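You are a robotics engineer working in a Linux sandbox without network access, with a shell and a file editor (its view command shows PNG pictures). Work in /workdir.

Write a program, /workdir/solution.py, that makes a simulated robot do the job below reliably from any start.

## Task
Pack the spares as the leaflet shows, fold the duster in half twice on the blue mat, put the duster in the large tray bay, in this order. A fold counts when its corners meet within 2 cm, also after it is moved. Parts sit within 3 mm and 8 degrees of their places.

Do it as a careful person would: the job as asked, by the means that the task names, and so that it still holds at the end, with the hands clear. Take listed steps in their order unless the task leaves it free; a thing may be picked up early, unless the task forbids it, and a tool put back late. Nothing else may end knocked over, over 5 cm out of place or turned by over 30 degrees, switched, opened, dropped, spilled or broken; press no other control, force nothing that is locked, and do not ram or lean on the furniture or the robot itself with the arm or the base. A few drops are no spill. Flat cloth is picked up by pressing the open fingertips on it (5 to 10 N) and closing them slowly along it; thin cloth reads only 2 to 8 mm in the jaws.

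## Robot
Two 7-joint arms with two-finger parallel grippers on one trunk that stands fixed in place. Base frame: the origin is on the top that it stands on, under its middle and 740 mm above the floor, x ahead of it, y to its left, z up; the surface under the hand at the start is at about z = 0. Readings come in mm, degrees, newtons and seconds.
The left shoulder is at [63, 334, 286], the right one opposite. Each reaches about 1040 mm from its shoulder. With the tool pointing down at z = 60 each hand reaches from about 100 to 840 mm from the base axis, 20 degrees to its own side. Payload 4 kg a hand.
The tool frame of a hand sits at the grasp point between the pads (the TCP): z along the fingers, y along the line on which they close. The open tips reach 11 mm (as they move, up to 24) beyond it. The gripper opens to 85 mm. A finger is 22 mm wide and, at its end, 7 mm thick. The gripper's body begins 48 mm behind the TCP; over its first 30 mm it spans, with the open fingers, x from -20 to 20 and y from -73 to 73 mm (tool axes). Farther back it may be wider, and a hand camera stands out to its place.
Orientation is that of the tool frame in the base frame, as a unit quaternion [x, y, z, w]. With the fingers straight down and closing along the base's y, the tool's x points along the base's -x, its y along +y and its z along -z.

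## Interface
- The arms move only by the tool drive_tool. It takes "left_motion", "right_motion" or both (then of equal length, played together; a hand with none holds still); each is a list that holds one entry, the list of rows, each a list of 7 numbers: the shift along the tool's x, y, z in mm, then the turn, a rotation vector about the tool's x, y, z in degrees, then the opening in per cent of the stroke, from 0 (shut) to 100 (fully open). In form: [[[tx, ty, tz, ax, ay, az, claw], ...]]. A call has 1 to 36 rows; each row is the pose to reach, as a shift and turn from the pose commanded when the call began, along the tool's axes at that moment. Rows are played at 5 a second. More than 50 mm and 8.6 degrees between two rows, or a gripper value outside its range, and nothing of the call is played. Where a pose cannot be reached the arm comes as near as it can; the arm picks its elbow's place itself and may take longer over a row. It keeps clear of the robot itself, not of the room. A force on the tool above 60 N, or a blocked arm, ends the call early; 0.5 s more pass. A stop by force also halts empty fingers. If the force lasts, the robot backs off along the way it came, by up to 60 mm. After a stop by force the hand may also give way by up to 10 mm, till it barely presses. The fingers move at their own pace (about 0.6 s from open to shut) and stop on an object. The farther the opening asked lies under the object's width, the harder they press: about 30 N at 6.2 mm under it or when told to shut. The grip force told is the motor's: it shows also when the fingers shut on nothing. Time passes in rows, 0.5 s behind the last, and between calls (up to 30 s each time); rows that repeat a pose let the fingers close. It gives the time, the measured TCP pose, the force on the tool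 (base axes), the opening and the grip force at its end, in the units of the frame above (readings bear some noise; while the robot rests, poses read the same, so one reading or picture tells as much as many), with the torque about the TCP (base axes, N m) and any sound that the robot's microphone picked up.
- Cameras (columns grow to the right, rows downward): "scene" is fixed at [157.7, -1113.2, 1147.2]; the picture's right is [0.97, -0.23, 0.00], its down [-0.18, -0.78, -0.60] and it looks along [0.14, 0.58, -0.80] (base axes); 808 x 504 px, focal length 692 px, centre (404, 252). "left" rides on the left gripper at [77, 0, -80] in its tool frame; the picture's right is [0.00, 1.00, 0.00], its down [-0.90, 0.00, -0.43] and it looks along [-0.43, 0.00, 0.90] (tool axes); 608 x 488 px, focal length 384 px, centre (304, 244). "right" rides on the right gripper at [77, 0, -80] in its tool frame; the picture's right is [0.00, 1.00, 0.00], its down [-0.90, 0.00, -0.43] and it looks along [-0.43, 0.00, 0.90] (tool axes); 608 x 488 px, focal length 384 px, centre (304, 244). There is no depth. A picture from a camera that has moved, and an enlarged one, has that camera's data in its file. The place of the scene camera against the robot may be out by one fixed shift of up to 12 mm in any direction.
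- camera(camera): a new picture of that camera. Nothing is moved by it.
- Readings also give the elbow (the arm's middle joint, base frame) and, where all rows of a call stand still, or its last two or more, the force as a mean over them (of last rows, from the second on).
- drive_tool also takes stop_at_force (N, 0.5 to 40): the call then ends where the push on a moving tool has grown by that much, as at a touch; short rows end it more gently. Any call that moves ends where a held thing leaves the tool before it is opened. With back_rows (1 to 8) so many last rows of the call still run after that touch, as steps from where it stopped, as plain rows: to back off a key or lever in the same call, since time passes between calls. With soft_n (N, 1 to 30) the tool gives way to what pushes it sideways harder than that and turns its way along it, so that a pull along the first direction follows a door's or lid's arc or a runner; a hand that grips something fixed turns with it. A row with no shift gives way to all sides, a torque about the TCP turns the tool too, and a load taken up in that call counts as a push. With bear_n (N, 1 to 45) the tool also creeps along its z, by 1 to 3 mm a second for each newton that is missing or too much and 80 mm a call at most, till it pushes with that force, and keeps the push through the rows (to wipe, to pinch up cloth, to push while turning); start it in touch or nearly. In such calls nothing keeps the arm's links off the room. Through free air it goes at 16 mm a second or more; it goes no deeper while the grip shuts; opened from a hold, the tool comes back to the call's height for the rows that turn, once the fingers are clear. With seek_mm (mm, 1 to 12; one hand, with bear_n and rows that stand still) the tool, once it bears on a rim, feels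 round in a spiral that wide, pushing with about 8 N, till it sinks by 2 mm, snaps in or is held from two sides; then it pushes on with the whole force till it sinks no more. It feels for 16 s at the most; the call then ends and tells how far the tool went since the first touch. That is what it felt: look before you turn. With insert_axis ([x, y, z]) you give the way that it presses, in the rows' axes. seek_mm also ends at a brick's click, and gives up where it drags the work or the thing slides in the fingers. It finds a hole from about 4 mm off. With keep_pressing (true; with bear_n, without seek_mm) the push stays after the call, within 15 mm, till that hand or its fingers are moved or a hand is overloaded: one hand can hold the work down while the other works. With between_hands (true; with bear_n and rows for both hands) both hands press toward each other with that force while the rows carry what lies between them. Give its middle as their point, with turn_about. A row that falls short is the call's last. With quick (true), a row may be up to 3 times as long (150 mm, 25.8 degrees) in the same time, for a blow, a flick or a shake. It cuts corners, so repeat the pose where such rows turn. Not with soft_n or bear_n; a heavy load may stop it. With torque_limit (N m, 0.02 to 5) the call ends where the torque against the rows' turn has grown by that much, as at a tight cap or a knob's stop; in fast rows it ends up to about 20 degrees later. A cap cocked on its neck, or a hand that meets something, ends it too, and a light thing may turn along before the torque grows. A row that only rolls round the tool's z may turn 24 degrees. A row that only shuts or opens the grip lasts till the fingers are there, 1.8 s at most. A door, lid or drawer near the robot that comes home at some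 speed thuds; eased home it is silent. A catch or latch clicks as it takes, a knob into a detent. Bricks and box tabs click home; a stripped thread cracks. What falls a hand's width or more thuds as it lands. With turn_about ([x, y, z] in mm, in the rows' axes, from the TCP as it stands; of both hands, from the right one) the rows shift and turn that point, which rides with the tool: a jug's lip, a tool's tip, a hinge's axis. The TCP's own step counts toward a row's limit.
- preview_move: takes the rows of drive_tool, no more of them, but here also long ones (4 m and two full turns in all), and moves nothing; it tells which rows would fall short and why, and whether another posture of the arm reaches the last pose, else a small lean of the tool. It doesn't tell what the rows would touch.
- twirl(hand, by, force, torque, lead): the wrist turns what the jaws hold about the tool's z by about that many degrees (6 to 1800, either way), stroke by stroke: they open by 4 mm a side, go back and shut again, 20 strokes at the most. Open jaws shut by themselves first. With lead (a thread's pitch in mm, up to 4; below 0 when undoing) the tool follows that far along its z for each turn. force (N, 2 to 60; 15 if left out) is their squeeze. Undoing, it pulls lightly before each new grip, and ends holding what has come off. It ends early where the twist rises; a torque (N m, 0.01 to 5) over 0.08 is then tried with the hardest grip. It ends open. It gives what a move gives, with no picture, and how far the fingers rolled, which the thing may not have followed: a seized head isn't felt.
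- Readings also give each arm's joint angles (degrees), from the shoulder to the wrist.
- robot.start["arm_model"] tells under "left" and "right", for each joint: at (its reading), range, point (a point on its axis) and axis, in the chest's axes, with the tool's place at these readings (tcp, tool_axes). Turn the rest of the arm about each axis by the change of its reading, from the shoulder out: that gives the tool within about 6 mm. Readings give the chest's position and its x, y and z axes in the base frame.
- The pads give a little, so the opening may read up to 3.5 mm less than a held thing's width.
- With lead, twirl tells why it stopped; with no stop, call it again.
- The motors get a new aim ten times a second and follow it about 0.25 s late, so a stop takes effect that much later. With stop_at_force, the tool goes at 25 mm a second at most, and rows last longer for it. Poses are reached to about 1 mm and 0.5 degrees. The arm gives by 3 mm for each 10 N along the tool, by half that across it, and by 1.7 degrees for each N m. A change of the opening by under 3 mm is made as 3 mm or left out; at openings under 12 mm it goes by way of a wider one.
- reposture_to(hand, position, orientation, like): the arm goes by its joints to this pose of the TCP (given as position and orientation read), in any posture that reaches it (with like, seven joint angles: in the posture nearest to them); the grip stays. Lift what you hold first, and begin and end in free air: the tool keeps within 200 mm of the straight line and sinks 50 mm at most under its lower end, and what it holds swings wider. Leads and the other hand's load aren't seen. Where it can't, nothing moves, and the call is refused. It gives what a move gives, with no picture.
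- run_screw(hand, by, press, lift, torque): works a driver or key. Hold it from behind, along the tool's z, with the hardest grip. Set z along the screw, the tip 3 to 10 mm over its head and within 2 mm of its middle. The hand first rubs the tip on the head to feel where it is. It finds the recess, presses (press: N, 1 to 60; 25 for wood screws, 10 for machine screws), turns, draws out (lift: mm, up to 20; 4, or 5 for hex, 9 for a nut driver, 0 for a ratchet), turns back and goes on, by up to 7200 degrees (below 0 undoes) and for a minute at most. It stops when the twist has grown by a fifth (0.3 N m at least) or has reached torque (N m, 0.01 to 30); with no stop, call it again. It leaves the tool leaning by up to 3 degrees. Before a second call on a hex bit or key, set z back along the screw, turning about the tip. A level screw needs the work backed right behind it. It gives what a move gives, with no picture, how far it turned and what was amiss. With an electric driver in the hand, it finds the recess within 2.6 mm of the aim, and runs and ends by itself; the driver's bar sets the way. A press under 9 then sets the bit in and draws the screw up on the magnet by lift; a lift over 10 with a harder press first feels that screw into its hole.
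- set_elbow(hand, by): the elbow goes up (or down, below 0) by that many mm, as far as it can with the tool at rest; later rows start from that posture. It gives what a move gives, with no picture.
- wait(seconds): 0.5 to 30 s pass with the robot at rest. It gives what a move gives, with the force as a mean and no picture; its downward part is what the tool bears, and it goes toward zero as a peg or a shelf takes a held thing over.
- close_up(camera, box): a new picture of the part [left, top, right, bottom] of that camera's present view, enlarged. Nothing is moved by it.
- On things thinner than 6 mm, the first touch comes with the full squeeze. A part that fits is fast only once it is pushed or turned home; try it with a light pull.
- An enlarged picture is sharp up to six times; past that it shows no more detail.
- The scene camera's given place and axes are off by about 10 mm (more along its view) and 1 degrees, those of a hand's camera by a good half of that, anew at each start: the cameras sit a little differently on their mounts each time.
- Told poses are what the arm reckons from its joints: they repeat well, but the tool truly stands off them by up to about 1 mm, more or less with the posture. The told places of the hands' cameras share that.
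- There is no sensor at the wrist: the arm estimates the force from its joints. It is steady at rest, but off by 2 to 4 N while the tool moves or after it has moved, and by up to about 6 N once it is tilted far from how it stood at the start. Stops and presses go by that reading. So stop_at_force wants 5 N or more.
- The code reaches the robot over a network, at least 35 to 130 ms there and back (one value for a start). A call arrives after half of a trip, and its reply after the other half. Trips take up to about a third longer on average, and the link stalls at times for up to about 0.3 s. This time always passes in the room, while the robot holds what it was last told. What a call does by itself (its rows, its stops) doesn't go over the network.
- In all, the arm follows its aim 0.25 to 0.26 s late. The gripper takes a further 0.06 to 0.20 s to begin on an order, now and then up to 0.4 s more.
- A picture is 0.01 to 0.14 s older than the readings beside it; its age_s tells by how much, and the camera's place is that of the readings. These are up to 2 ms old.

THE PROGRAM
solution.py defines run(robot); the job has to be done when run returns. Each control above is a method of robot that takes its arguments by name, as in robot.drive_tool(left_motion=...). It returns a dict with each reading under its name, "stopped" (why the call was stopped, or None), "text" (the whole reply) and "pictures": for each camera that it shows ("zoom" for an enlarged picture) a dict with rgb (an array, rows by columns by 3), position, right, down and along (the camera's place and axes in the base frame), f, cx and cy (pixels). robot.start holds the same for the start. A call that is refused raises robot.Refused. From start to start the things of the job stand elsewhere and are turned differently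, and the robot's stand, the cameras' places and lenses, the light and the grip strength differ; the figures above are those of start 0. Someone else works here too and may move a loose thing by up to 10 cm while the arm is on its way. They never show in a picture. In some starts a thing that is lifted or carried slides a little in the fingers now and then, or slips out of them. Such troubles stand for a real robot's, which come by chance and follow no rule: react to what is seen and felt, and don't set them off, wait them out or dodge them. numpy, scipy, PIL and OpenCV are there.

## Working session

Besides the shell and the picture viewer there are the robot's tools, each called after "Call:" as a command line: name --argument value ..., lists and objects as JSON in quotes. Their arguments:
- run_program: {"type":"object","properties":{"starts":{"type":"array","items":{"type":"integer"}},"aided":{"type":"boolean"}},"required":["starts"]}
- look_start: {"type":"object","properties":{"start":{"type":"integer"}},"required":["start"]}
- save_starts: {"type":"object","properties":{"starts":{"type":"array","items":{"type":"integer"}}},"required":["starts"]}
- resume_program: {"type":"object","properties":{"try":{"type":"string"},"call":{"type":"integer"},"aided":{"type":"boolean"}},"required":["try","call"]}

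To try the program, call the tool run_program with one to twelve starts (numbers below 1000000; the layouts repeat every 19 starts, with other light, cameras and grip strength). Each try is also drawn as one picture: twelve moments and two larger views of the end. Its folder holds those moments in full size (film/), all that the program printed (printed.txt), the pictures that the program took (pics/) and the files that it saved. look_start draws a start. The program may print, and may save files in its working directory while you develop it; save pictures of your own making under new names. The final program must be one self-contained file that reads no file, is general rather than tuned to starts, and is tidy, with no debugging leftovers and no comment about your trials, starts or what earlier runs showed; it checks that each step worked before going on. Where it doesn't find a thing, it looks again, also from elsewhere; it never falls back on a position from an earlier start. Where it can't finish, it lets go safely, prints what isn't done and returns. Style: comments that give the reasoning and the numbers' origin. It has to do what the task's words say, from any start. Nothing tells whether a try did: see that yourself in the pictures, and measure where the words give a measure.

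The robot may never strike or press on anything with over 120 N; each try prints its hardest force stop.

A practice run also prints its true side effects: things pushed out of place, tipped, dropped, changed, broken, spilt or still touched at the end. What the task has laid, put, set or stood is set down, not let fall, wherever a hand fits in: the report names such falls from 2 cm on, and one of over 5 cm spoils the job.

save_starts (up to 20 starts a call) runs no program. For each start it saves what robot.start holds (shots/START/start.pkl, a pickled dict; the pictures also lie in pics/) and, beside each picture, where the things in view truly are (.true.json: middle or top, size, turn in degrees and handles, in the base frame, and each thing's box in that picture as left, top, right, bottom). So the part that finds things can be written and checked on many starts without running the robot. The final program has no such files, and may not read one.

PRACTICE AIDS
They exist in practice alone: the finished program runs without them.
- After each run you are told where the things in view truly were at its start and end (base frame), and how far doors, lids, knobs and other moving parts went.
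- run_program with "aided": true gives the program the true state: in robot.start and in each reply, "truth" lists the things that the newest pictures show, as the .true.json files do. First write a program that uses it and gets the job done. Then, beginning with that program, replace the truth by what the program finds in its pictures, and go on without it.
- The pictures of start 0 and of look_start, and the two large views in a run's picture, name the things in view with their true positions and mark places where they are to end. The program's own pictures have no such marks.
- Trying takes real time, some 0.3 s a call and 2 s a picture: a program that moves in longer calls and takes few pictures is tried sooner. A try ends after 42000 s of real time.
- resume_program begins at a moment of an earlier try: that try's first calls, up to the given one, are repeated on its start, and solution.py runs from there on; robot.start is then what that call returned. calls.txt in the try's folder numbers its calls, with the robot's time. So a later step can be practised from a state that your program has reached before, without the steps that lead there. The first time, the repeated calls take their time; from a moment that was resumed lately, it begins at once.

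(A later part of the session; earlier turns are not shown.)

View /workdir/tmp/m.png

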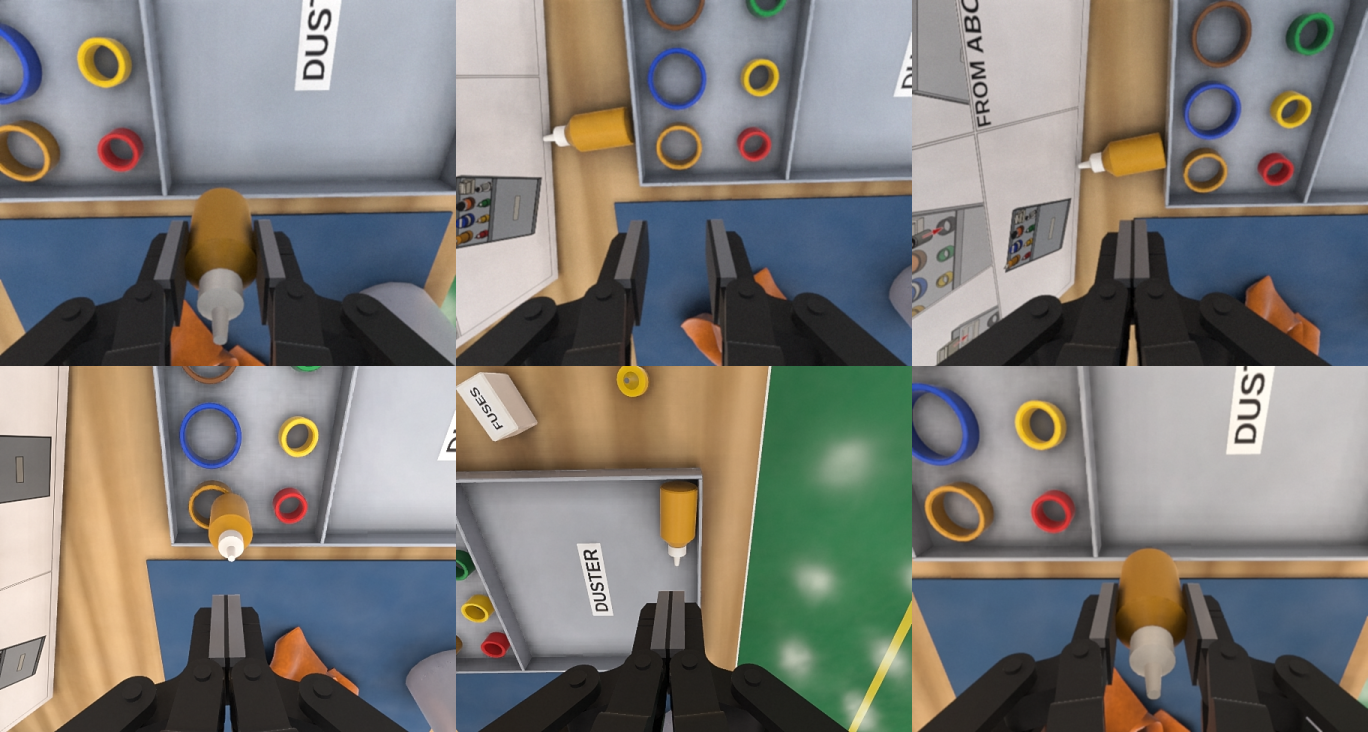

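```bash
cd /workdir; wc -l dev/src/*.py; cat dev/build.sh; cat solution.py; cat dev/src/a_head.py dev/src/z_run.py
```

```text
   118 dev/src/a_head.py
   312 dev/src/b_see.py
   184 dev/src/c_move.py
   108 dev/src/d_bench.py
   422 dev/src/e_pack.py
   145 dev/src/f_outline.py
   602 dev/src/g_fold.py
    49 dev/src/z_run.py
  1940 total
#!/bin/bash
cat /workdir/dev/src/*.py > /workdir/dev/main.py
import sys; sys.path.insert(0,'/workdir/dev')
import st, dv
def run(robot):
    st.whole(robot)
"""Pack the spares, fold the duster twice on the mat and lay it in the large tray bay.

Lengths are in mm and angles in degrees. Sizes of the things are their catalogue sizes;
where the things stand is always read from the pictures of the two hand cameras.
"""
import cv2
import numpy as np
from scipy import ndimage
from scipy.optimize import least_squares
from scipy.spatial.transform import Rotation

HANDS = ("left", "right")
UP = np.array([0.0, 0.0, 1.0])
STROKE = 85.0                              # full opening of the jaws
CAMERA_AT = np.array([77.0, 0.0, -80.0])   # hand camera in the tool frame
CAMERA_TILT = 25.5                         # its axis against the tool's: asin(0.43)
WRIST = 310.0                              # TCP to the centre of the wrist
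SHOULDER = {"left": np.array([63.0, 334, 286]), "right": np.array([63.0, -334, 286])}
FOLDED_ARM = 262.0                         # least shoulder-to-wrist span the elbow allows

# The tray in its own frame: u along the rows of holders, v from the bay to the holders.
TRAY_HALF = (113.0, 165.0)
TRAY_FLOOR, TRAY_RIM = 4.0, 24.0
BAY_CENTRE, BAY_HALF = (0.0, -64.0), (110.0, 95.0)
DIVIDER = 31.0                             # v of the wall between the bay and the holders
RING_TOP, RING_WALL = 20.0, 3.0
MAT_HALF, MAT_TOP = 190.0, 3.0
DUSTER = 270.0                             # side of the open duster


class Spare:
    """A part. `bands` are its stretches as (colour, width, (from height, to height)), the telling one
    first; `tips` is the height above its foot at which the fingertips hold it; `seat` is its holder
    in the tray frame and `holder` that holder's colour."""

    def __init__(self, name, size, height, bands, tips, seat, holder):
        self.name, self.size, self.height, self.bands = name, size, height, bands
        self.tips, self.seat, self.holder = tips, seat, holder
        self.colour, _, self.band = bands[0]
        self.boxy = size[0] != size[1]
        self.two_headed = bands[0][0] == bands[-1][0]   # both ends look alike from afar
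        self.radius = np.hypot(*size) / 2 if self.boxy else size[0] / 2
        self.play = 1.0 if self.boxy else 1.5     # between it and its holder, each side
        self.skin, self.normals, self.paint = self.sample()
        self.colours = np.array([colour for colour, _, _ in bands])[self.paint]

    def sample(self):
        """Some 300 evenly spread points of the surface, with their normals and their band's number."""
        x, y, z = grid = np.mgrid[-20:20, -20:20, -2:66] + 0.5
        solid = np.zeros(x.shape, int)
        for k, (_, width, (low, high)) in enumerate(self.bands):
            across = (abs(x) < width / 2) & (abs(y) < self.size[1] / 2) if self.boxy else np.hypot(x, y) < width / 2
            solid[across & (low < z) & (z < high)] = k + 1
        slope = -np.array(np.gradient(ndimage.gaussian_filter(np.float32(solid > 0), 1.0)))
        shell = np.flatnonzero((solid > 0) & ~ndimage.binary_erosion(solid > 0))
        chosen = np.random.default_rng(0).permutation(shell)[:300]
        normals = slope.reshape(3, -1).T[chosen]
        normals /= np.linalg.norm(normals, axis=1, keepdims=True) + 1e-9
        return grid.reshape(3, -1).T[chosen] + normals / 2, normals, solid.ravel()[chosen] - 1


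def nozzle(colour, u):
    return Spare(colour + " nozzle", (18, 18), 46, ((colour, 18, (13, 31)), ("brass", 18, (0, 13))), 19, (u, 65), colour)


# In the order of the leaflet's steps 2 to 7, each with the holder that the leaflet shows.
SPARES = (
    Spare("oil dropper", (30, 30), 74, (("amber", 30, (1, 47)), ("amber", 23, (47, 52)), ("plain", 16, (52, 64))),
          26, (-81, 129), "amber"),
    Spare("grease pot", (36, 36), 32, (("blue", 36, (24, 32)), ("plain", 34, (0, 24))), 20, (-27, 129), "blue"),
    Spare("test wire spool", (33, 33), 34, (("black", 33, (32, 34)), ("copper", 30, (2, 32)), ("black", 33, (0, 2))),
          20, (27, 129), "brown"),
    Spare("fuse pack", (36, 22), 32, (("plain", 36, (0, 32)),), 19, (81, 129), "bright"),
    Spare("spare sensor", (22, 22), 46, (("black", 22, (36, 46)), ("plain", 21, (0, 36))), 22, (81, 65), "black"),
    nozzle("green", 27), nozzle("yellow", -27), nozzle("red", -81),
)
RINGED = tuple(s for s in SPARES if s.holder in ("amber", "blue", "green", "yellow", "red"))   # these mark the tray


class Trouble(Exception):
    """A step that could not be finished."""


def heading(angle):
    a = np.radians(angle)
    return np.array([np.cos(a), np.sin(a), 0.0])


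def bearing(d):
    return np.degrees(np.arctan2(d[1], d[0]))


def wrap(angle, period=360.0):
    return (angle + period / 2) % period - period / 2


def unit(d):
    return d / max(np.linalg.norm(d), 1e-9)


def at_height(p, z):
    return np.array([p[0], p[1], z], float)


class Frame:
    """A place and a turn on the table; calling it maps (u, v, z) to the base frame."""

    def __init__(self, centre, yaw):
        self.centre, self.yaw = at_height(centre, 0), float(yaw)
        self.u, self.v = heading(yaw), heading(yaw + 90)

    def __call__(self, u, v, z=0.0):
        u, v, z = (np.asarray(x, float)[..., None] for x in (u, v, z))
        return self.centre + u * self.u + v * self.v + z * UP

    def local(self, p):
        d = np.asarray(p, float)[..., :2] - self.centre[:2]
        return np.stack([d @ self.u[:2], d @ self.v[:2]], -1)


# --------------------------------------------------------------------------- the job

def log(*words, show=False, snap=0, once=0):
    pass


def fold_and_stow(bench, packer):
    """Begin again from the open duster until it lies in the bay with its corners together."""
    folder = Folder(bench)
    for on_mat, in_bay in LIMITS:
        if folder.fold(on_mat) < on_mat:
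            if packer and not packer.sits(SPARES[-1]):
                packer.misplaced()   # finds the tray anew
            if folder.stow() and folder.in_bay() and folder.apart("right", bench.tray(*BAY_CENTRE)) < in_bay:
                return
        log(" REDO", round(bench.arms.now["time_s"]))
    raise Trouble("the duster does not lie in the bay with its corners together")


def clear_hands(bench):
    """Set down whatever a hand still holds, and take both out of the way."""
    arms = bench.arms
    for hand in HANDS:
        if arms.width(hand) > 1.0 and arms.now[hand + "_grip_force"] > 6:
            arms.touch(hand, max(arms.aim[hand].place[2] - 30, 1), 6)
            arms.jaws(3, **{hand: min(arms.width(hand) + 20, STROKE)})
        arms.lift(HOVER, hand)
    for hand in HANDS:
        bench.park(hand)


def run(robot):
    bench = Bench(robot)
    packer = Packer(bench)
    undone = "the spares are not packed, and the duster is not folded or put away"
    try:
        bench.get_bearings()
        packer.pack_all()
        undone = "the duster is not folded and put away"
        fold_and_stow(bench, packer)
        undone = "the spares are not all in place"
        if wrong := packer.misplaced():
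            raise Trouble(f"the {wrong[0].name} has left its holder")
        print("Done: the spares are packed, and the folded duster lies in the bay.")
    except (Trouble, robot.Refused) as trouble:
        print(f"Not done: {undone} ({trouble}).")
    clear_hands(bench)
```

```bash
cd /workdir; cat dev/src/e_pack.py | head -330
```

```text
# --------------------------------------------------------------------------- the spares

CARRY = 64.0   # height of a carried part's lowest point: the tallest thing on its way stands 50 high
# Places in the empty bay, clear of its label, where a fallen part is laid and then stood up.
LAY_AT, STAND_AT = (0.0, -115.0), (0.0, -15.0)


class Packer:
    """Puts the spares into their holders with the right hand."""

    def __init__(self, bench):
        self.bench, self.arms = bench, bench.arms
        self.loose = {}      # part -> (foot, turn of its label), while it is known to stand there
        self.last = {}       # part -> where it was last seen or held
        self.packed = []
        self.misses = 0      # grips that have failed in a row

    def pack_all(self):
        self.survey()
        for _ in range(3):
            for spare in (s for s in SPARES if s not in self.packed):
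                # A part that fell upside down among the holders needs five rounds.
                if not any(self.pack(spare) for _ in range(12)):
                    raise Trouble(f"the {spare.name} could not be packed")
                self.packed.append(spare)
            if not (wrong := self.misplaced()):
                return
            self.packed = [s for s in SPARES if s not in wrong]
        raise Trouble(f"the {wrong[0].name} does not stay in its holder")

    def pack(self, spare):
        self.sight(spare)
        if spare not in self.loose:
            foot, turn, quality = self.at_seat(spare)
            if self.in_seat(spare, foot, turn, quality):
                return True
            if self.in_seat(spare, foot, None, quality):   # only turned: take it out and put it in again
                self.loose[spare] = foot, turn
            elif not self.recover(spare):
                return False
        load = self.pick(spare)
        self.misses = self.misses + 1 if load is None else 0
        return load is not None and self.seat(spare, *load) and self.sits(spare)

    # ---- finding

    def lookouts(self):
        tray = self.bench.tray
        for u, v, yaw in ((190, 20, 180), (0, 0, 180), (200, -110, 180), (190, 120, 90), (330, 0, 180), (-60, 90, 180)):
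            yield Pose.looking(tray(u, v), 400, tray.yaw + yaw, 8, gap=STROKE)

    def survey(self):
        """Look over the table round the tray, place by place, until all parts have been seen standing."""
        for pose in self.lookouts():
            view = self.bench.look("right", pose)
            for spare in (s for s in SPARES if s not in self.loose):
                spots = [at_height(view.hit(px.mean(axis=0), np.mean(spare.band)), 0) for px in view.spots(spare.colour)]
                fits = [view.part(spare, c, 8) for c in spots if np.any(abs(self.bench.tray.local(c)) > TRAY_HALF)]
                # The leaflet's drawings have the parts' colours too, but no wood round them.
                fits = [f for f in fits if f[2] > 0.55 and
                        view.plan(view.colour("wood"), Frame(f[0], 0), 0, spare.radius + 22, 2).mean() > 0.25]
                if fits:
                    self.loose[spare] = max(fits, key=lambda f: f[2])[:2]
            if len(self.loose) == len(SPARES):
                break
        log("survey", {s.name[:6]: c[0][:2].round().tolist() for s, c in self.loose.items()})

    def refit(self, view, spare):
        """Refit the tray's frame on the empty holders in view, so that it is exact at this part's."""
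        bench, z = self.bench, (TRAY_FLOOR + RING_TOP) / 2
        found = {s: view.hit(px, RING_TOP if s.boxy else z)
                 for _, s, px in bench.rings(view, 12, [s for s in SPARES if s not in self.packed])}
        anchors = sorted(found, key=lambda s: np.hypot(*np.subtract(s.seat, spare.seat)))
        for anchor in anchors:
            arms = [(found[s] - found[anchor], bench.tray(*s.seat) - bench.tray(*anchor.seat)) for s in anchors if s is not anchor]
            turns = [wrap(bearing(a) - bearing(b)) for a, b in arms if abs(np.hypot(*a[:2]) - np.hypot(*b[:2])) < 1.5]
            if turns or len(found) == 1:
                # One pair of holders gives the turn to a degree only, so the old turn counts as well.
                yaw = bench.tray.yaw + np.median(turns + [0.0])
                log("  refit", anchor.name, (found[anchor] - bench.tray(*anchor.seat))[:2], np.array(turns))
                bench.tray = Frame(found[anchor] - Frame((0, 0), yaw)(*anchor.seat), yaw)
                return True
        return False

    def unmoved(self, view, spare):
        """Whether one of the packed parts next to this part's holder shows where it should."""
        nearest = sorted(self.packed, key=lambda s: np.hypot(*np.subtract(s.seat, spare.seat)))
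        return any(self.sits(s, view) for s in nearest[:3])

    def sight(self, spare):
        """Measure the part's holder from right above it: the arm is then as it will be when it brings the part."""
        for _ in range(2):
            tray = self.bench.tray
            self.arms.lift(HOVER, "right")
            view = self.bench.look("right", Pose(tray(*spare.seat, HOVER), tray.yaw + 180))
            if self.refit(view, spare) or self.unmoved(view, spare):
                return
            log("  TRAY?", spare.name, show=True)
            self.bench.find_tray()

    def at_seat(self, spare, view=None):
        """Foot, turn and quality of the part by its holder; by default as seen from right above."""
        tray = self.bench.tray
        view = view or self.bench.look("right", Pose(tray(*spare.seat, HOVER), tray.yaw + 180))
        return view.part(spare, tray(*spare.seat, TRAY_FLOOR), 8, seated=True)

    def in_seat(self, spare, foot, turn, quality):
        tray = self.bench.tray
        log("  in seat", spare.name, (foot - tray(*spare.seat))[:2], turn, round(quality, 2))
        # One that stands on the rim shows 6 mm off from here. A label may be 8 degrees off; the fuse pack
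        # shows its turn badly in its white holder, but that leaves it no room to turn as much.
        return quality > 0.45 and np.linalg.norm(tray.local(foot) - spare.seat) < 3.2 and (
            turn is None or abs(wrap(turn - tray.yaw, 180)) < (20 if spare.boxy else 6.5))

    def sits(self, spare, view=None):
        return self.in_seat(spare, *self.at_seat(spare, view))

    def misplaced(self):
        """The parts that don't sit in their holders. With no holder empty, most of the parts tell where the tray is."""
        bench = self.bench
        for _ in range(2):
            bench.arms.lift(HOVER, "right")
            fits = {s: self.at_seat(s) for s in SPARES}
            feet = {s: foot for s, (foot, _, quality) in fits.items() if quality > 0.45}
            if len(feet) > len(SPARES) / 2:
                yaw = bench.tray.yaw + np.median([wrap(bearing(feet[a] - feet[b]) - bearing(bench.tray(*a.seat) - bench.tray(*b.seat)))
                                                  for a in feet for b in feet if a.seat[0] > b.seat[0]])
                bench.tray = Frame(np.median([foot - Frame((0, 0), yaw)(*s.seat) for s, foot in feet.items()], axis=0), yaw)
                break
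            bench.find_tray()
        wrong = [s for s in SPARES if not self.in_seat(s, *fits[s])]
        log(" MISPLACED", [s.name for s in wrong])
        return wrong

    def known(self, view, spare):
        """Mask of what may be mistaken for this part: its holder, the other parts, the bay's label."""
        tray, mask = self.bench.tray, np.zeros(view.light.shape, np.uint8)
        shapes = [(BAY_CENTRE, (94, 28), (TRAY_FLOOR,))]
        shapes += [(s.seat, np.array(s.size) + 11, (TRAY_FLOOR, RING_TOP)) for s in self.packed + [spare]]
        shapes += [(s.seat, np.array(s.size) + 3, (TRAY_FLOOR, TRAY_FLOOR + s.height)) for s in self.packed]
        shapes += [(tray.local(foot), np.array(s.size) + 4, (0, s.height)) for s, (foot, _) in self.loose.items()]
        if spare.colour == "black":   # the fingers, and the shade in the small rings
            mask[285:] = 1
            shapes += [(s.seat, s.size, (RING_TOP,)) for s in SPARES if s.radius < 12]
        for place, size, band in shapes:
            cv2.fillConvexPoly(mask, view.outline(tray(*place), size, band, tray.yaw).astype(np.int32), 1)
        return mask > 0

    def track_down(self, spare):
        """Foot and rotation of a part that may have fallen, rolled or been moved."""
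        bench, tray = self.bench, self.bench.tray
        yaw, tried = tray.yaw + 180, []

        def known(view):
            return self.known(view, spare)

        def floor(p):
            return TRAY_FLOOR * np.all(abs(tray.local(p)) < TRAY_HALF)

        def over(p, aside, slant, distance, gap):
            # The leaflet leans back from v = 200 on; below v = 215 the hand stays well clear of it.
            u, v = tray.local(p) + (-25, aside)
            return Pose.looking(tray(u, min(v, 215), 20), distance, yaw, slant, gap)

        first = [over(self.last[spare], 0, 15, 330, STROKE)] if spare in self.last else []
        for pose in first + list(self.lookouts()):
            view, guesses = bench.look("right", pose), []
            for colour in {c for c, _, _ in spare.bands if c == spare.colour or np.mean(spare.colours == c) > 0.45}:
                for px in view.spots(colour):
                    seeds = np.concatenate([view.hit(px, z) for z in (10, 20, 30, 40)])
                    u, v = tray.local(seeds.mean(axis=0))
                    if u > -160 and v < 260:   # not the duster, nor the leaflet's drawings
                        foot, turn, quality = fit_pose(spare, [view], known, colour, seeds, floor(seeds.mean(axis=0)), 5, 400)
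                        place = foot + turn.apply(spare.skin.mean(axis=0))
                        if quality > 0.25:
                            guesses.append((quality - np.hypot(*(place - self.last.get(spare, place))[:2]) / 500, place, colour, seeds))
            for _, place, colour, seeds in sorted(guesses, key=lambda g: -g[0])[:3]:
                if all(np.linalg.norm((place - p)[:2]) > 15 for p in tried):
                    tried.append(place)
                    # From three sides, each about 25 degrees off plumb, for its height and tilt.
                    views = [bench.look("right", over(place, aside, slant, 250, 0)) for aside, slant in ((100, 10), (0, 30), (-100, 10))]
                    foot, turn, quality = fit_pose(spare, views, known, colour, seeds, floor(place))
                    log("  FOUND", spare.name, tray.local(foot), foot[2], "axis", (10 * turn.apply(UP) @ np.array([tray.u, tray.v, UP]).T).round(), quality, show=True)
                    # It has to rest on something, and not be a patch of the leaflet's white paper.
                    body = foot + turn.apply(spare.skin)
                    paper = views[1].plan(views[1].colour("plain"), Frame(body.mean(axis=0), 0), body[:, 2].mean(), 50, 2)
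                    paper = paper[np.hypot(*np.mgrid[-25:26, -25:26]) > 17].mean()
                    log("   paper", paper, body[:, 2].min())
                    least = 0.2 if np.linalg.norm(tray.local(foot) - spare.seat) < 10 else 0.33   # its holder hides much of it
                    if quality > least and body[:, 2].min() < TRAY_RIM + 3 and (floor(place) or paper < 0.2):
                        return foot, turn
        raise Trouble(f"the {spare.name} was not found")

    # ---- picking up

    def room(self, spare, place, yaw, gap, z):
        """How far the open fingers, with their tips at the height z, stay from what else stands there."""
        tray = self.bench.tray
        x, y = np.meshgrid(np.linspace(-11, 11, 7), np.outer((-1, 1), (0, 0.5, 1)))

        def fingers(top):   # 22 wide; 7 thick at the tip and a millimetre more for each 4 above it
            return tray.local(Frame(place, yaw)(x.ravel(), (np.sign(y + 1e-9 * np.repeat((-1, 1), 3)[:, None]) * gap / 2
                                                           + y * (7 + (top - z) / 4)).ravel()))

        things = [(s.seat, s.radius + s.play + RING_WALL, RING_TOP) for s in SPARES]
        things += [(s.seat, s.radius, TRAY_FLOOR + s.height) for s in self.packed]
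        things += [(tray.local(foot), s.radius, s.height) for s, (foot, _) in self.loose.items() if s is not spare]
        room = [np.linalg.norm(fingers(top) - c, axis=1).min() - r for c, r, top in things if top > z - 1]
        if z < TRAY_RIM + 1:
            p = fingers(TRAY_RIM)
            edge = np.max(abs(p) - TRAY_HALF, axis=1)
            room += [abs(edge + 1.5).min() - 1.5, np.maximum(abs(p[:, 1] - DIVIDER) - 1.5, edge).min()]
        return min(room + [8.0])

    @staticmethod
    def across(spare, turn, yaw):
        """Width of the standing part between jaws at this yaw."""
        return spare.size[0] if spare.boxy and abs(wrap(turn - yaw, 180)) > 45 else spare.size[1]

    def grip_yaw(self, spare, foot, turn):
        """The yaw that leaves the open fingers most room. The camera stays on the side off the leaflet,
        and a label lies along the fingers' width if it can, as there is most room so at the holder."""
        tray = self.bench.tray
        yaws = tray.yaw + np.arange(30, 211, 10)
        if spare.boxy:
            yaws = [tray.yaw + 120 + wrap(turn + k - tray.yaw - 120, 180) for k in (0, 90)]
        return max(yaws, key=lambda yaw: self.room(spare, foot, yaw, self.across(spare, turn, yaw) + 12, foot[2] + spare.tips)
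                   - (abs(yaw - tray.yaw - 180) / 60 if turn is None else abs(wrap(turn - yaw, 180)) / 20))

    def holds(self, width):
        return self.arms.now["right_grip_force"] > 6 and width - 6 < self.arms.width("right") < width + 4

    def pick(self, spare):
        """Grip a standing part. Gives its width, its label's turn in the jaws and the TCP's height over its foot."""
        arms = self.arms
        foot, turn = self.loose.pop(spare)
        yaw = self.grip_yaw(spare, foot, turn)
        self.last[spare] = foot
        # Look from right above it, and again from half way down: it may have been moved meanwhile.
        for z, slack in ((HOVER, 8), (foot[2] + max(spare.height + 50, 100), 5)):
            view = self.bench.look("right", Pose(at_height(foot, z), yaw, gap=62))
            seen, turn, quality = view.part(spare, foot, 10, np.linalg.norm(self.bench.tray.local(foot) - spare.seat) < 4)
            log(" ", spare.name, "seen", seen - foot, turn, round(quality, 2), "yaw", round(yaw))
            if quality < 0.5 or np.linalg.norm(seen - foot) > slack:
                log("  MOVED", spare.name, z, quality, seen - foot, show=True)
                return None
            foot = seen
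            if spare.boxy:
                yaw += wrap(turn - yaw, 90)
        width = self.across(spare, turn, yaw)
        grip = Pose(foot + (spare.tips + tip_length(width)) * UP, yaw, gap=width + 12)
        arms.settle("right", grip.but(place=foot + (spare.height + 30) * UP))
        if arms.go(5.0, right=grip, stop_at_force=7):
            arms.jaws(2, right=width - 4)   # some 18 N: a firm hold, but not the hardest
            log("  gripped", arms.width("right"), arms.now["right_grip_force"], arms.measured("right").place - grip.place)
            if self.holds(width):
                return width, None if turn is None else turn - yaw, grip.place[2] - foot[2]
            arms.jaws(right=width + 12)
        log("  MISSED", spare.name, arms.now["stopped"], show=True)
        return None

    # ---- putting in

    def carry(self, spare, width, *poses):
        """False if the part slips out on the way."""
        if not self.arms.go(25.0, right=list(poses)) and self.holds(width):
            log("  CARRY STOPPED", self.arms.now["stopped"], show=True)
            self.arms.lift(max(pose.place[2] for pose in poses), "right")
            self.arms.go(15.0, right=list(poses[-2:]))
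        self.last[spare] = self.arms.aim["right"].place
        if not self.holds(width):
            log("  LOST", spare.name, self.bench.tray.local(self.last[spare]), show=True)
        return self.holds(width)

    def seat(self, spare, width, twist, stem):
        arms, bench = self.arms, self.bench
        picked, (u, v), high = arms.aim["right"], spare.seat, stem + CARRY
        # By way of the empty bay, where a part that slips does no harm and is easily picked up again.
        if not self.carry(spare, width, picked.but(place=at_height(picked.place, max(high, picked.place[2] + 25))),
                          Pose(bench.tray(u - 15, 0, high), bench.tray.yaw + 180)):
            return False
        view = bench.look("right")
        rings = bench.rings(view, 8, [s for s in SPARES if s not in self.packed])
        if not any(np.linalg.norm(view.project(bench.tray(*s.seat, 12)) - px) < 6 for _, s, px in rings) and not self.unmoved(view, spare):
            log("  TRAY MOVED?", spare.name, show=True)
            self.sight(spare)
        tray = bench.tray
        # Jaws across the rows leave most room; a label has to lie along them, as in the leaflet.
        yaw = tray.yaw + (180 if twist is None else 135 + wrap(45 - twist, 180))
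        above = Pose(tray(u, v, stem + RING_TOP + 8), yaw)
        if not self.carry(spare, width, arms.aim["right"].but(yaw=yaw), above.but(place=tray(u, v, high)), above):
            return False
        arms.settle("right", above)
        log("  above", arms.measured("right").place - above.place, arms.measured("right").yaw - yaw)

        def on_rim():   # the rim is 16 mm over the floor; the part may have slid down a little in the jaws
            return arms.measured("right").place[2] - stem - TRAY_FLOOR > 10

        arms.touch("right", RING_TOP - TRAY_FLOOR + 11, 6)
        short = arms.measured("right").place[2] - stem - TRAY_FLOOR
        log("  down", spare.name, short, arms.force("right"), show=abs(short) > 2.5)
        if on_rim() and self.holds(width):
            arms.play({"right": [arms.aim["right"]] * 2}, bear_n=8, seek_mm=6)
            log("  seek", arms.measured("right").place[2] - stem - TRAY_FLOOR, show=True)
            if on_rim() and self.holds(width):   # it must have shifted in the jaws: grip it anew
                aside = Pose(tray(*STAND_AT, high), yaw)
                if self.carry(spare, width, above.but(place=tray(u, v, high)), aside):
                    self.set_down(spare, width, aside.but(place=tray(*STAND_AT, stem + TRAY_FLOOR)))
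                return False
        arms.jaws(2, right=width + 7)
        arms.lift(HOVER, "right")
        return True

    def set_down(self, spare, width, pose):
        """Lower the part until it is felt to rest, near `pose`; let go and draw back along the fingers."""
        arms = self.arms
        if self.carry(spare, width, pose.shifted(15 * UP)):
            arms.touch("right", arms.aim["right"].place[2] - pose.place[2] + 14, 6)
            log("  set down", arms.measured("right").place[2] - pose.place[2], show=True)
            arms.jaws(3, right=width + 14)
            there = arms.aim["right"]
            back = there.shifted(there.turn.apply(-45 * UP) + 10 * UP)
            arms.go(20.0, right=[back, back.but(place=at_height(back.place, 130))])
            arms.go(right=Pose(at_height(pose.place, HOVER), pose.yaw))

    # ---- a part that isn't standing where it stood

    def recover(self, spare):
```

```bash
cd /workdir; sed -n 330,430p dev/src/e_pack.py; cat dev/src/c_move.py
```

```text
    def recover(self, spare):
        """Find the part anew. True if it stands upright; if not, it is brought one step nearer to that."""
        tray = self.bench.tray
        foot, turn = self.track_down(spare)
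        axis = turn.apply(UP)
        body = foot + turn.apply(spare.skin)
        if spare.two_headed:
            # The spool may stand on either end. Of the fuse pack only the label tells the top; while that
            # is out of sight any side will do for it, as long as all quarter turns go the same way.
            up = tray.v if abs(axis[2]) < 0.9 else -UP if spare.boxy else UP
            if axis @ up < 0:
                foot, turn, axis = foot + spare.height * axis, turn * Rotation.from_euler("x", 180, degrees=True), -axis
        top = at_height(body.mean(axis=0), body[:, 2].max())
        upright = self.bench.look("right", Pose(at_height(top, HOVER), tray.yaw + 180)).printed(top) if spare.boxy else axis[2] > 0.9
        self.last[spare] = middle = body.mean(axis=0)
        if upright:
            floors = (TRAY_FLOOR, RING_TOP) if np.all(abs(tray.local(middle)) < TRAY_HALF) else (0.0,)
            near = at_height(middle, min(floors, key=lambda z: abs(z - body[:, 2].min())))
            near, label, quality = self.bench.look("right", Pose(at_height(near, HOVER), tray.yaw + 180)).part(spare, near, 8)
            if quality > 0.5 and self.misses < 2:
                self.loose[spare] = near, label
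                return True
        # The way that its top end points, or will point after a quarter turn.
        way = bearing(axis) if abs(axis[2]) < 0.9 else bearing(turn.apply([1, 0, 0])) if spare.boxy else tray.yaw + 90
        u, v = tray.local(middle) - LAY_AT
        ready = abs(u) < 65 and -25 < v < 120 and abs(wrap(way - tray.yaw - 90, 360 if abs(axis[2]) < 0.9 else 90)) < 35
        if ready and abs(axis[2]) > 0.9:
            way = tray.yaw + 90 + wrap(way - tray.yaw - 90, 90)
        self.turn_over(spare, foot, turn, way, ready and not upright and axis[2] < 0.5)
        return False

    def turn_over(self, spare, foot, turn, way, tip):
        """Take the part across its axis and lay it in the bay with `way` toward the holders; or, if it
        lies so already, `tip` it up by a quarter turn: the fingers lean 20 degrees one way to take it
        and 70 the other way to stand it, which keeps both the camera and the wrist off the tray."""
        arms, tray = self.arms, self.bench.tray
        axis, body = turn.apply(UP), foot + turn.apply(spare.skin)
        if tip:   # it rests on the bay's floor, which is known better than the pictures give its height
            foot, body = (p + (TRAY_FLOOR - body[:, 2].min()) * UP for p in (foot, body))
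        plans = []
        for along in (0,) if tip else (0, -5, 5, -10, 10):
            at = foot + (spare.tips + along) * axis
            for askew in (0,) if tip or spare.boxy else (0, -20, 20) if abs(axis[2]) < 0.9 else range(-90, 90, 30):
                yaw = 135 + wrap(way + askew + 180 - 135, 360 if tip else 180)
                x, y = Frame(at, yaw).local(body).T
                y = y[abs(x) < 12]
                place = at + heading(yaw + 90) * (y.max() + y.min()) / 2
                for z in (max(at[2] - 4, body[:, 2].min() + 5.5), RING_TOP + 1.5, TRAY_RIM + 1.5):
                    # Room for the fingers comes first, then a hold below the part's widest place.
                    merit = min(self.room(spare, place, yaw, np.ptp(y) + 6, z), 3) - abs(z - at[2] + 4) / 3
                    plans.append((merit - abs(along) / 8 - abs(askew) / 40 - 9 * (z < at[2] - 5), at_height(place, z), yaw, askew))
        plans.sort(key=lambda plan: -plan[0])
        merit, tips, yaw, askew = plans[0 if tip else self.misses]   # another hold, if the best one keeps failing
        if merit < -4 and not tip and body[:, 2].min() < TRAY_FLOOR + 4:
            return self.rake(spare, body, way)
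        x, y = Frame(tips, yaw - askew).local(body).T
        width = np.ptp(y[abs(x) < 9])
        gap = width + 6 + abs(askew) / 3 + np.clip(2 * self.room(spare, tips, yaw, width + 8, tips[2]), 0, 8)
        grip = Pose.of_tips(tips, yaw, -20 * tip * heading(way), gap)
        log("  TIP" if tip else "  LAY", spare.name, merit, tray.local(tips), tips[2], yaw, width, gap, show=True)
        arms.go(right=grip.but(place=at_height(grip.place, HOVER)))
        arms.settle("right", grip.but(place=at_height(grip.place, 85)))
        if not arms.go(5.0, right=grip, stop_at_force=6):
            log("  blocked", arms.measured("right").place[2] - grip.place[2], show=True)
            arms.go(right=arms.aim["right"].shifted(1.5 * UP))
        arms.jaws(3, right=width - 5)
        log("  width", arms.width("right"), arms.now["right_grip_force"], show=True)
        if not self.holds(width):
            arms.jaws(right=gap)
            self.misses += 1
            return
        held, self.misses = arms.aim["right"], 0
        if tip:
            end = Pose.of_tips(tray(*STAND_AT), tray.yaw + 270, 70 * tray.v, width - 5)
        else:
            end = Pose(tray(*LAY_AT), yaw + wrap(tray.yaw + 90 - way - askew + yaw - 135) + 135 - yaw, gap=width - 5)
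        swing = end.turn * held.turn.inv()
        end.place[2] = TRAY_FLOOR - swing.apply(body - held.place)[:, 2].min()
        high = held.place[2] + CARRY - body[:, 2].min()
        if self.carry(spare, width, held.but(place=at_height(held.place, high)), end.but(place=at_height(end.place, high))):
            self.set_down(spare, width, end)

    def rake(self, spare, body, way):
        """No finger fits beside the lying part: press on it and draw it along its axis, to where there is most room."""
        arms, yaw = self.arms, 135 + wrap(way - 135, 180)
        top = Pose.of_tips(at_height(body.mean(axis=0), body[:, 2].max()), yaw, 0 * UP, 0.0)
        shift = max((35 * heading(way + k) for k in (0, 180, 30, 150, 210, 330)), key=lambda d: sum(
            self.room(spare, top.place + t * d, yaw, gap, TRAY_FLOOR) for t in (0.5, 1, 1.5) for gap in (0, spare.size[1] + 6)))
        log("  RAKE", spare.name, shift, show=True)
        arms.go(right=[top.but(place=at_height(top.place, HOVER)), top.shifted(35 * UP)])
        if arms.touch("right", 41):
            arms.go(4.0, right=arms.aim["right"].shifted(shift), bear_n=4)
        arms.lift(HOVER, "right")


# --------------------------------------------------------------------------- motion

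def tip_length(gap):
    """How far the fingertips stand beyond the TCP: the linkage draws them back as the jaws open."""
    return float(np.interp(gap, (0, 20, 45, 60, STROKE), (24, 24, 21.5, 18, 11)))


class Pose:
    """A TCP pose. At yaw 0 the jaws close along the base's y, and the camera is always on the side
    yaw + 180. `lean` is a level vector: where the fingers point, and by how many degrees off plumb.
    The wrists can turn from yaw -30 to 300, so yaws are never wrapped."""

    def __init__(self, place, yaw, lean=np.zeros(3), gap=None):
        self.place, self.yaw, self.lean, self.gap = np.array(place, float), yaw, np.array(lean, float), gap

    @property
    def turn(self):
        tip = Rotation.from_rotvec(np.cross(self.lean, UP), degrees=True)
        return tip * Rotation.from_euler("z", self.yaw, degrees=True) * Rotation.from_quat([0, 1, 0, 0])

    def but(self, **changes):
        return Pose(**{**vars(self), **changes})

    def shifted(self, d):
        return self.but(place=self.place + d)

    def toward(self, other, t):
        mix = [a + t * (b - a) for a, b in zip((self.place, self.yaw, self.lean), (other.place, other.yaw, other.lean))]
        return Pose(*mix, other.gap)

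    def eased(self, hand, way=None):
        """Near its own foot the arm can't hold the tool plumb, as the elbow folds only so far. Lean the
        fingers toward `way` (by default toward the foot) until the wrist is far enough out."""
        way = unit(at_height(SHOULDER[hand] - self.place, 0)) if way is None else way
        for extra in np.arange(0, 45, 0.5):
            pose = self.but(lean=self.lean + extra * way)
            if np.linalg.norm(pose.place - pose.turn.apply(WRIST * UP) - SHOULDER[hand]) >= FOLDED_ARM:
                break
        return pose

    @staticmethod
    def of_tips(tips, yaw, lean, gap):
        """The pose that has the middle between the fingertips at `tips`."""
        pose = Pose(tips, yaw, lean, gap)
        return pose.shifted(-pose.turn.apply(tip_length(gap) * UP))

    @staticmethod
    def looking(target, distance, yaw, slant=0.0, gap=0.0):
        """The pose whose camera looks at `target`, `slant` degrees off straight down."""
        pose = Pose(target, yaw, (CAMERA_TILT - slant) * heading(yaw + 180), gap)
        axis = np.array([-np.sin(np.radians(CAMERA_TILT)), 0, np.cos(np.radians(CAMERA_TILT))])
        return pose.shifted(-pose.turn.apply(distance * axis + CAMERA_AT))


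def row_count(legs, step, turn):
    """How many rows of that length and turn the longest of these pairs of poses needs."""
    return max(int(np.ceil(max(np.linalg.norm(a.place - b.place) / step, (abs(a.yaw - b.yaw) + np.linalg.norm(a.lean - b.lean)) / turn, 1)))
               for a, b in legs)


class Arms:
    """Absolute moves on top of drive_tool, whose rows count from the pose last commanded."""

    def __init__(self, robot):
        self.robot, self.now = robot, robot.start
        self.aim, self.unsure = {}, set()
        for hand in HANDS:
            self.aim[hand] = self.measured(hand, 0.0).but(gap=min(self.width(hand), STROKE))

    def measured(self, hand, near=None):
        turn = Rotation.from_quat(self.now[hand + "_orientation"])
        axis = turn.apply(UP)
        lean = unit(at_height(axis, 0)) * np.degrees(np.arccos(np.clip(-axis[2], -1, 1)))
        yaw = bearing((Rotation.from_rotvec(np.cross(UP, lean), degrees=True) * turn).apply([-1, 0, 0]))
        near = self.aim[hand].yaw if near is None else near
        gap = self.aim[hand].gap if hand in self.aim else None
        return Pose(self.now[hand + "_position"], near + wrap(yaw - near), lean, gap)

    def width(self, hand):
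        return self.now[hand + "_gripper_width"]

    def force(self, hand):
        return np.array(self.now[hand + "_contact_force"], float)

    def motions(self, rows):
        """{hand: [Pose, ...]} as the robot takes it: along the tool's axes, from the pose last commanded."""
        motions = {}
        for hand, poses in rows.items():
            back = self.aim[hand].turn.inv()
            motions[hand + "_motion"] = [[
                [*back.apply(p.place - self.aim[hand].place).tolist(),
                 *(back * p.turn).as_rotvec(degrees=True).tolist(),
                 float(np.clip((p.gap or 0) / STROKE * 100, 0, 100))] for p in poses]]
        return motions

    def can(self, rows):
        """Whether the arms could pass through {hand: [Pose, ...]}, by the robot's own reckoning."""
        # The way there is split in two, so that a turn by over 180 degrees can be told from one the other way round.
        motions = self.motions({hand: [self.aim[hand].toward(poses[0], 0.5), *poses] for hand, poses in rows.items()})
        for (steps,) in motions.values():
            for before, row in zip(steps, steps[1:]):
                turn = np.array(row[3:6])
                row[3:6] = min(turn, turn - 360 * unit(turn), key=lambda t: np.linalg.norm(t - before[3:6])).tolist()
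        return "fall short" not in self.robot.preview_move(**motions)["text"]

    def play(self, rows, **options):
        """Drive through {hand: [Pose, ...]}. True if every row was played and reached."""
        for first in range(0, len(next(iter(rows.values()))), 36):
            chunk = {hand: poses[first:first + 36] for hand, poses in rows.items()}
            self.now = self.robot.drive_tool(**self.motions(chunk), **options)
            done = not self.now["stopped"]
            for hand, poses in chunk.items():
                self.aim[hand] = poses[-1]
                there = self.measured(hand)
                off = np.linalg.norm(there.place - poses[-1].place)
                twist = np.degrees((there.turn.inv() * poses[-1].turn).magnitude())
                loaded = np.linalg.norm(self.force(hand)) > 5
                # After a stop or a press the robot's aim is only roughly known, and a loaded arm gives:
                # take the reading for it, and once more when the hand is next in free air.
                if self.now["stopped"] or "bear_n" in options or off > 8 or twist > 3:
                    self.aim[hand] = there
                    self.unsure.add(hand)
                    done = done and ("bear_n" in options or (off < 15 and twist < 5))
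                elif not loaded and (hand in self.unsure or off > 2.5 or twist > 1):
                    self.aim[hand] = there
                    self.unsure.discard(hand)
            if not done:
                return False
        return True

    def go(self, step=45.0, ease=None, **ways):
        """Straight lines through the waypoints given as left= and right=, `step` mm a row. Other
        keywords go to drive_tool. A waypoint without a gap keeps the jaws as they are."""
        options = {k: ways.pop(k) for k in list(ways) if k not in HANDS}
        ways = {hand: way if isinstance(way, list) else [way] for hand, way in ways.items()}
        rows = {hand: [self.aim[hand]] for hand in ways}
        for goals in zip(*ways.values()):
            legs = {}
            for hand, goal in zip(ways, goals):
                start = rows[hand][-1]
                legs[hand] = start, goal.but(gap=start.gap if goal.gap is None else goal.gap).eased(hand, ease)
            count = row_count(legs.values(), step, 6.5)
            for k in range(1, count + 1):
                # A row may turn by 8.6 degrees. Where the easing sets in suddenly, one has to be split.
                row = {hand: (rows[hand][-1], a.toward(b, k / count).eased(hand, ease)) for hand, (a, b) in legs.items()}
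                parts = row_count(row.values(), 49.0, 8.2)
                for hand, (a, b) in row.items():
                    rows[hand] += [a.toward(b, j / parts) for j in range(1, parts + 1)]
        return self.play({hand: r[1:] for hand, r in rows.items()}, **options)

    def reposture(self, hand, pose, joints):
        """Go there by the joints, into the posture nearest to these angles, if the robot finds a way."""
        try:
            self.now = self.robot.reposture_to(hand=hand, position=pose.place.tolist(),
                                               orientation=pose.turn.as_quat().tolist(), like=joints)
        except self.robot.Refused:
            return
        self.aim[hand] = self.measured(hand, pose.yaw)

    def settle(self, hand, pose):
        """Go there and take out what the joints' friction leaves over, about a millimetre."""
        self.go(30.0, **{hand: pose})
        for _ in range(2):
            there = self.measured(hand)
            if np.linalg.norm((there.place - pose.place)[:2]) < 0.4:
                break
            self.aim[hand] = there
            self.go(**{hand: pose})

    def jaws(self, steps=1, **gaps):
        self.play({hand: [self.aim[hand].but(gap=self.aim[hand].gap + (gap - self.aim[hand].gap) * k / steps)
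                          for k in range(1, steps + 1)] for hand, gap in gaps.items()})

    def lift(self, z, *hands, step=30.0):
        """Straight up to that height, for those of the hands that are lower."""
        ways = {h: self.aim[h].but(place=at_height(self.aim[h].place, z)) for h in hands if self.aim[h].place[2] < z}
        return self.go(step, **ways) if ways else True

    def touch(self, hand, depth, force=5.0):
        """Sink by `depth` at most, until something is felt. True if it was."""
        self.go(3.0, stop_at_force=force, **{hand: self.aim[hand].shifted(-depth * UP)})
        return "force" in (self.now["stopped"] or "")
```

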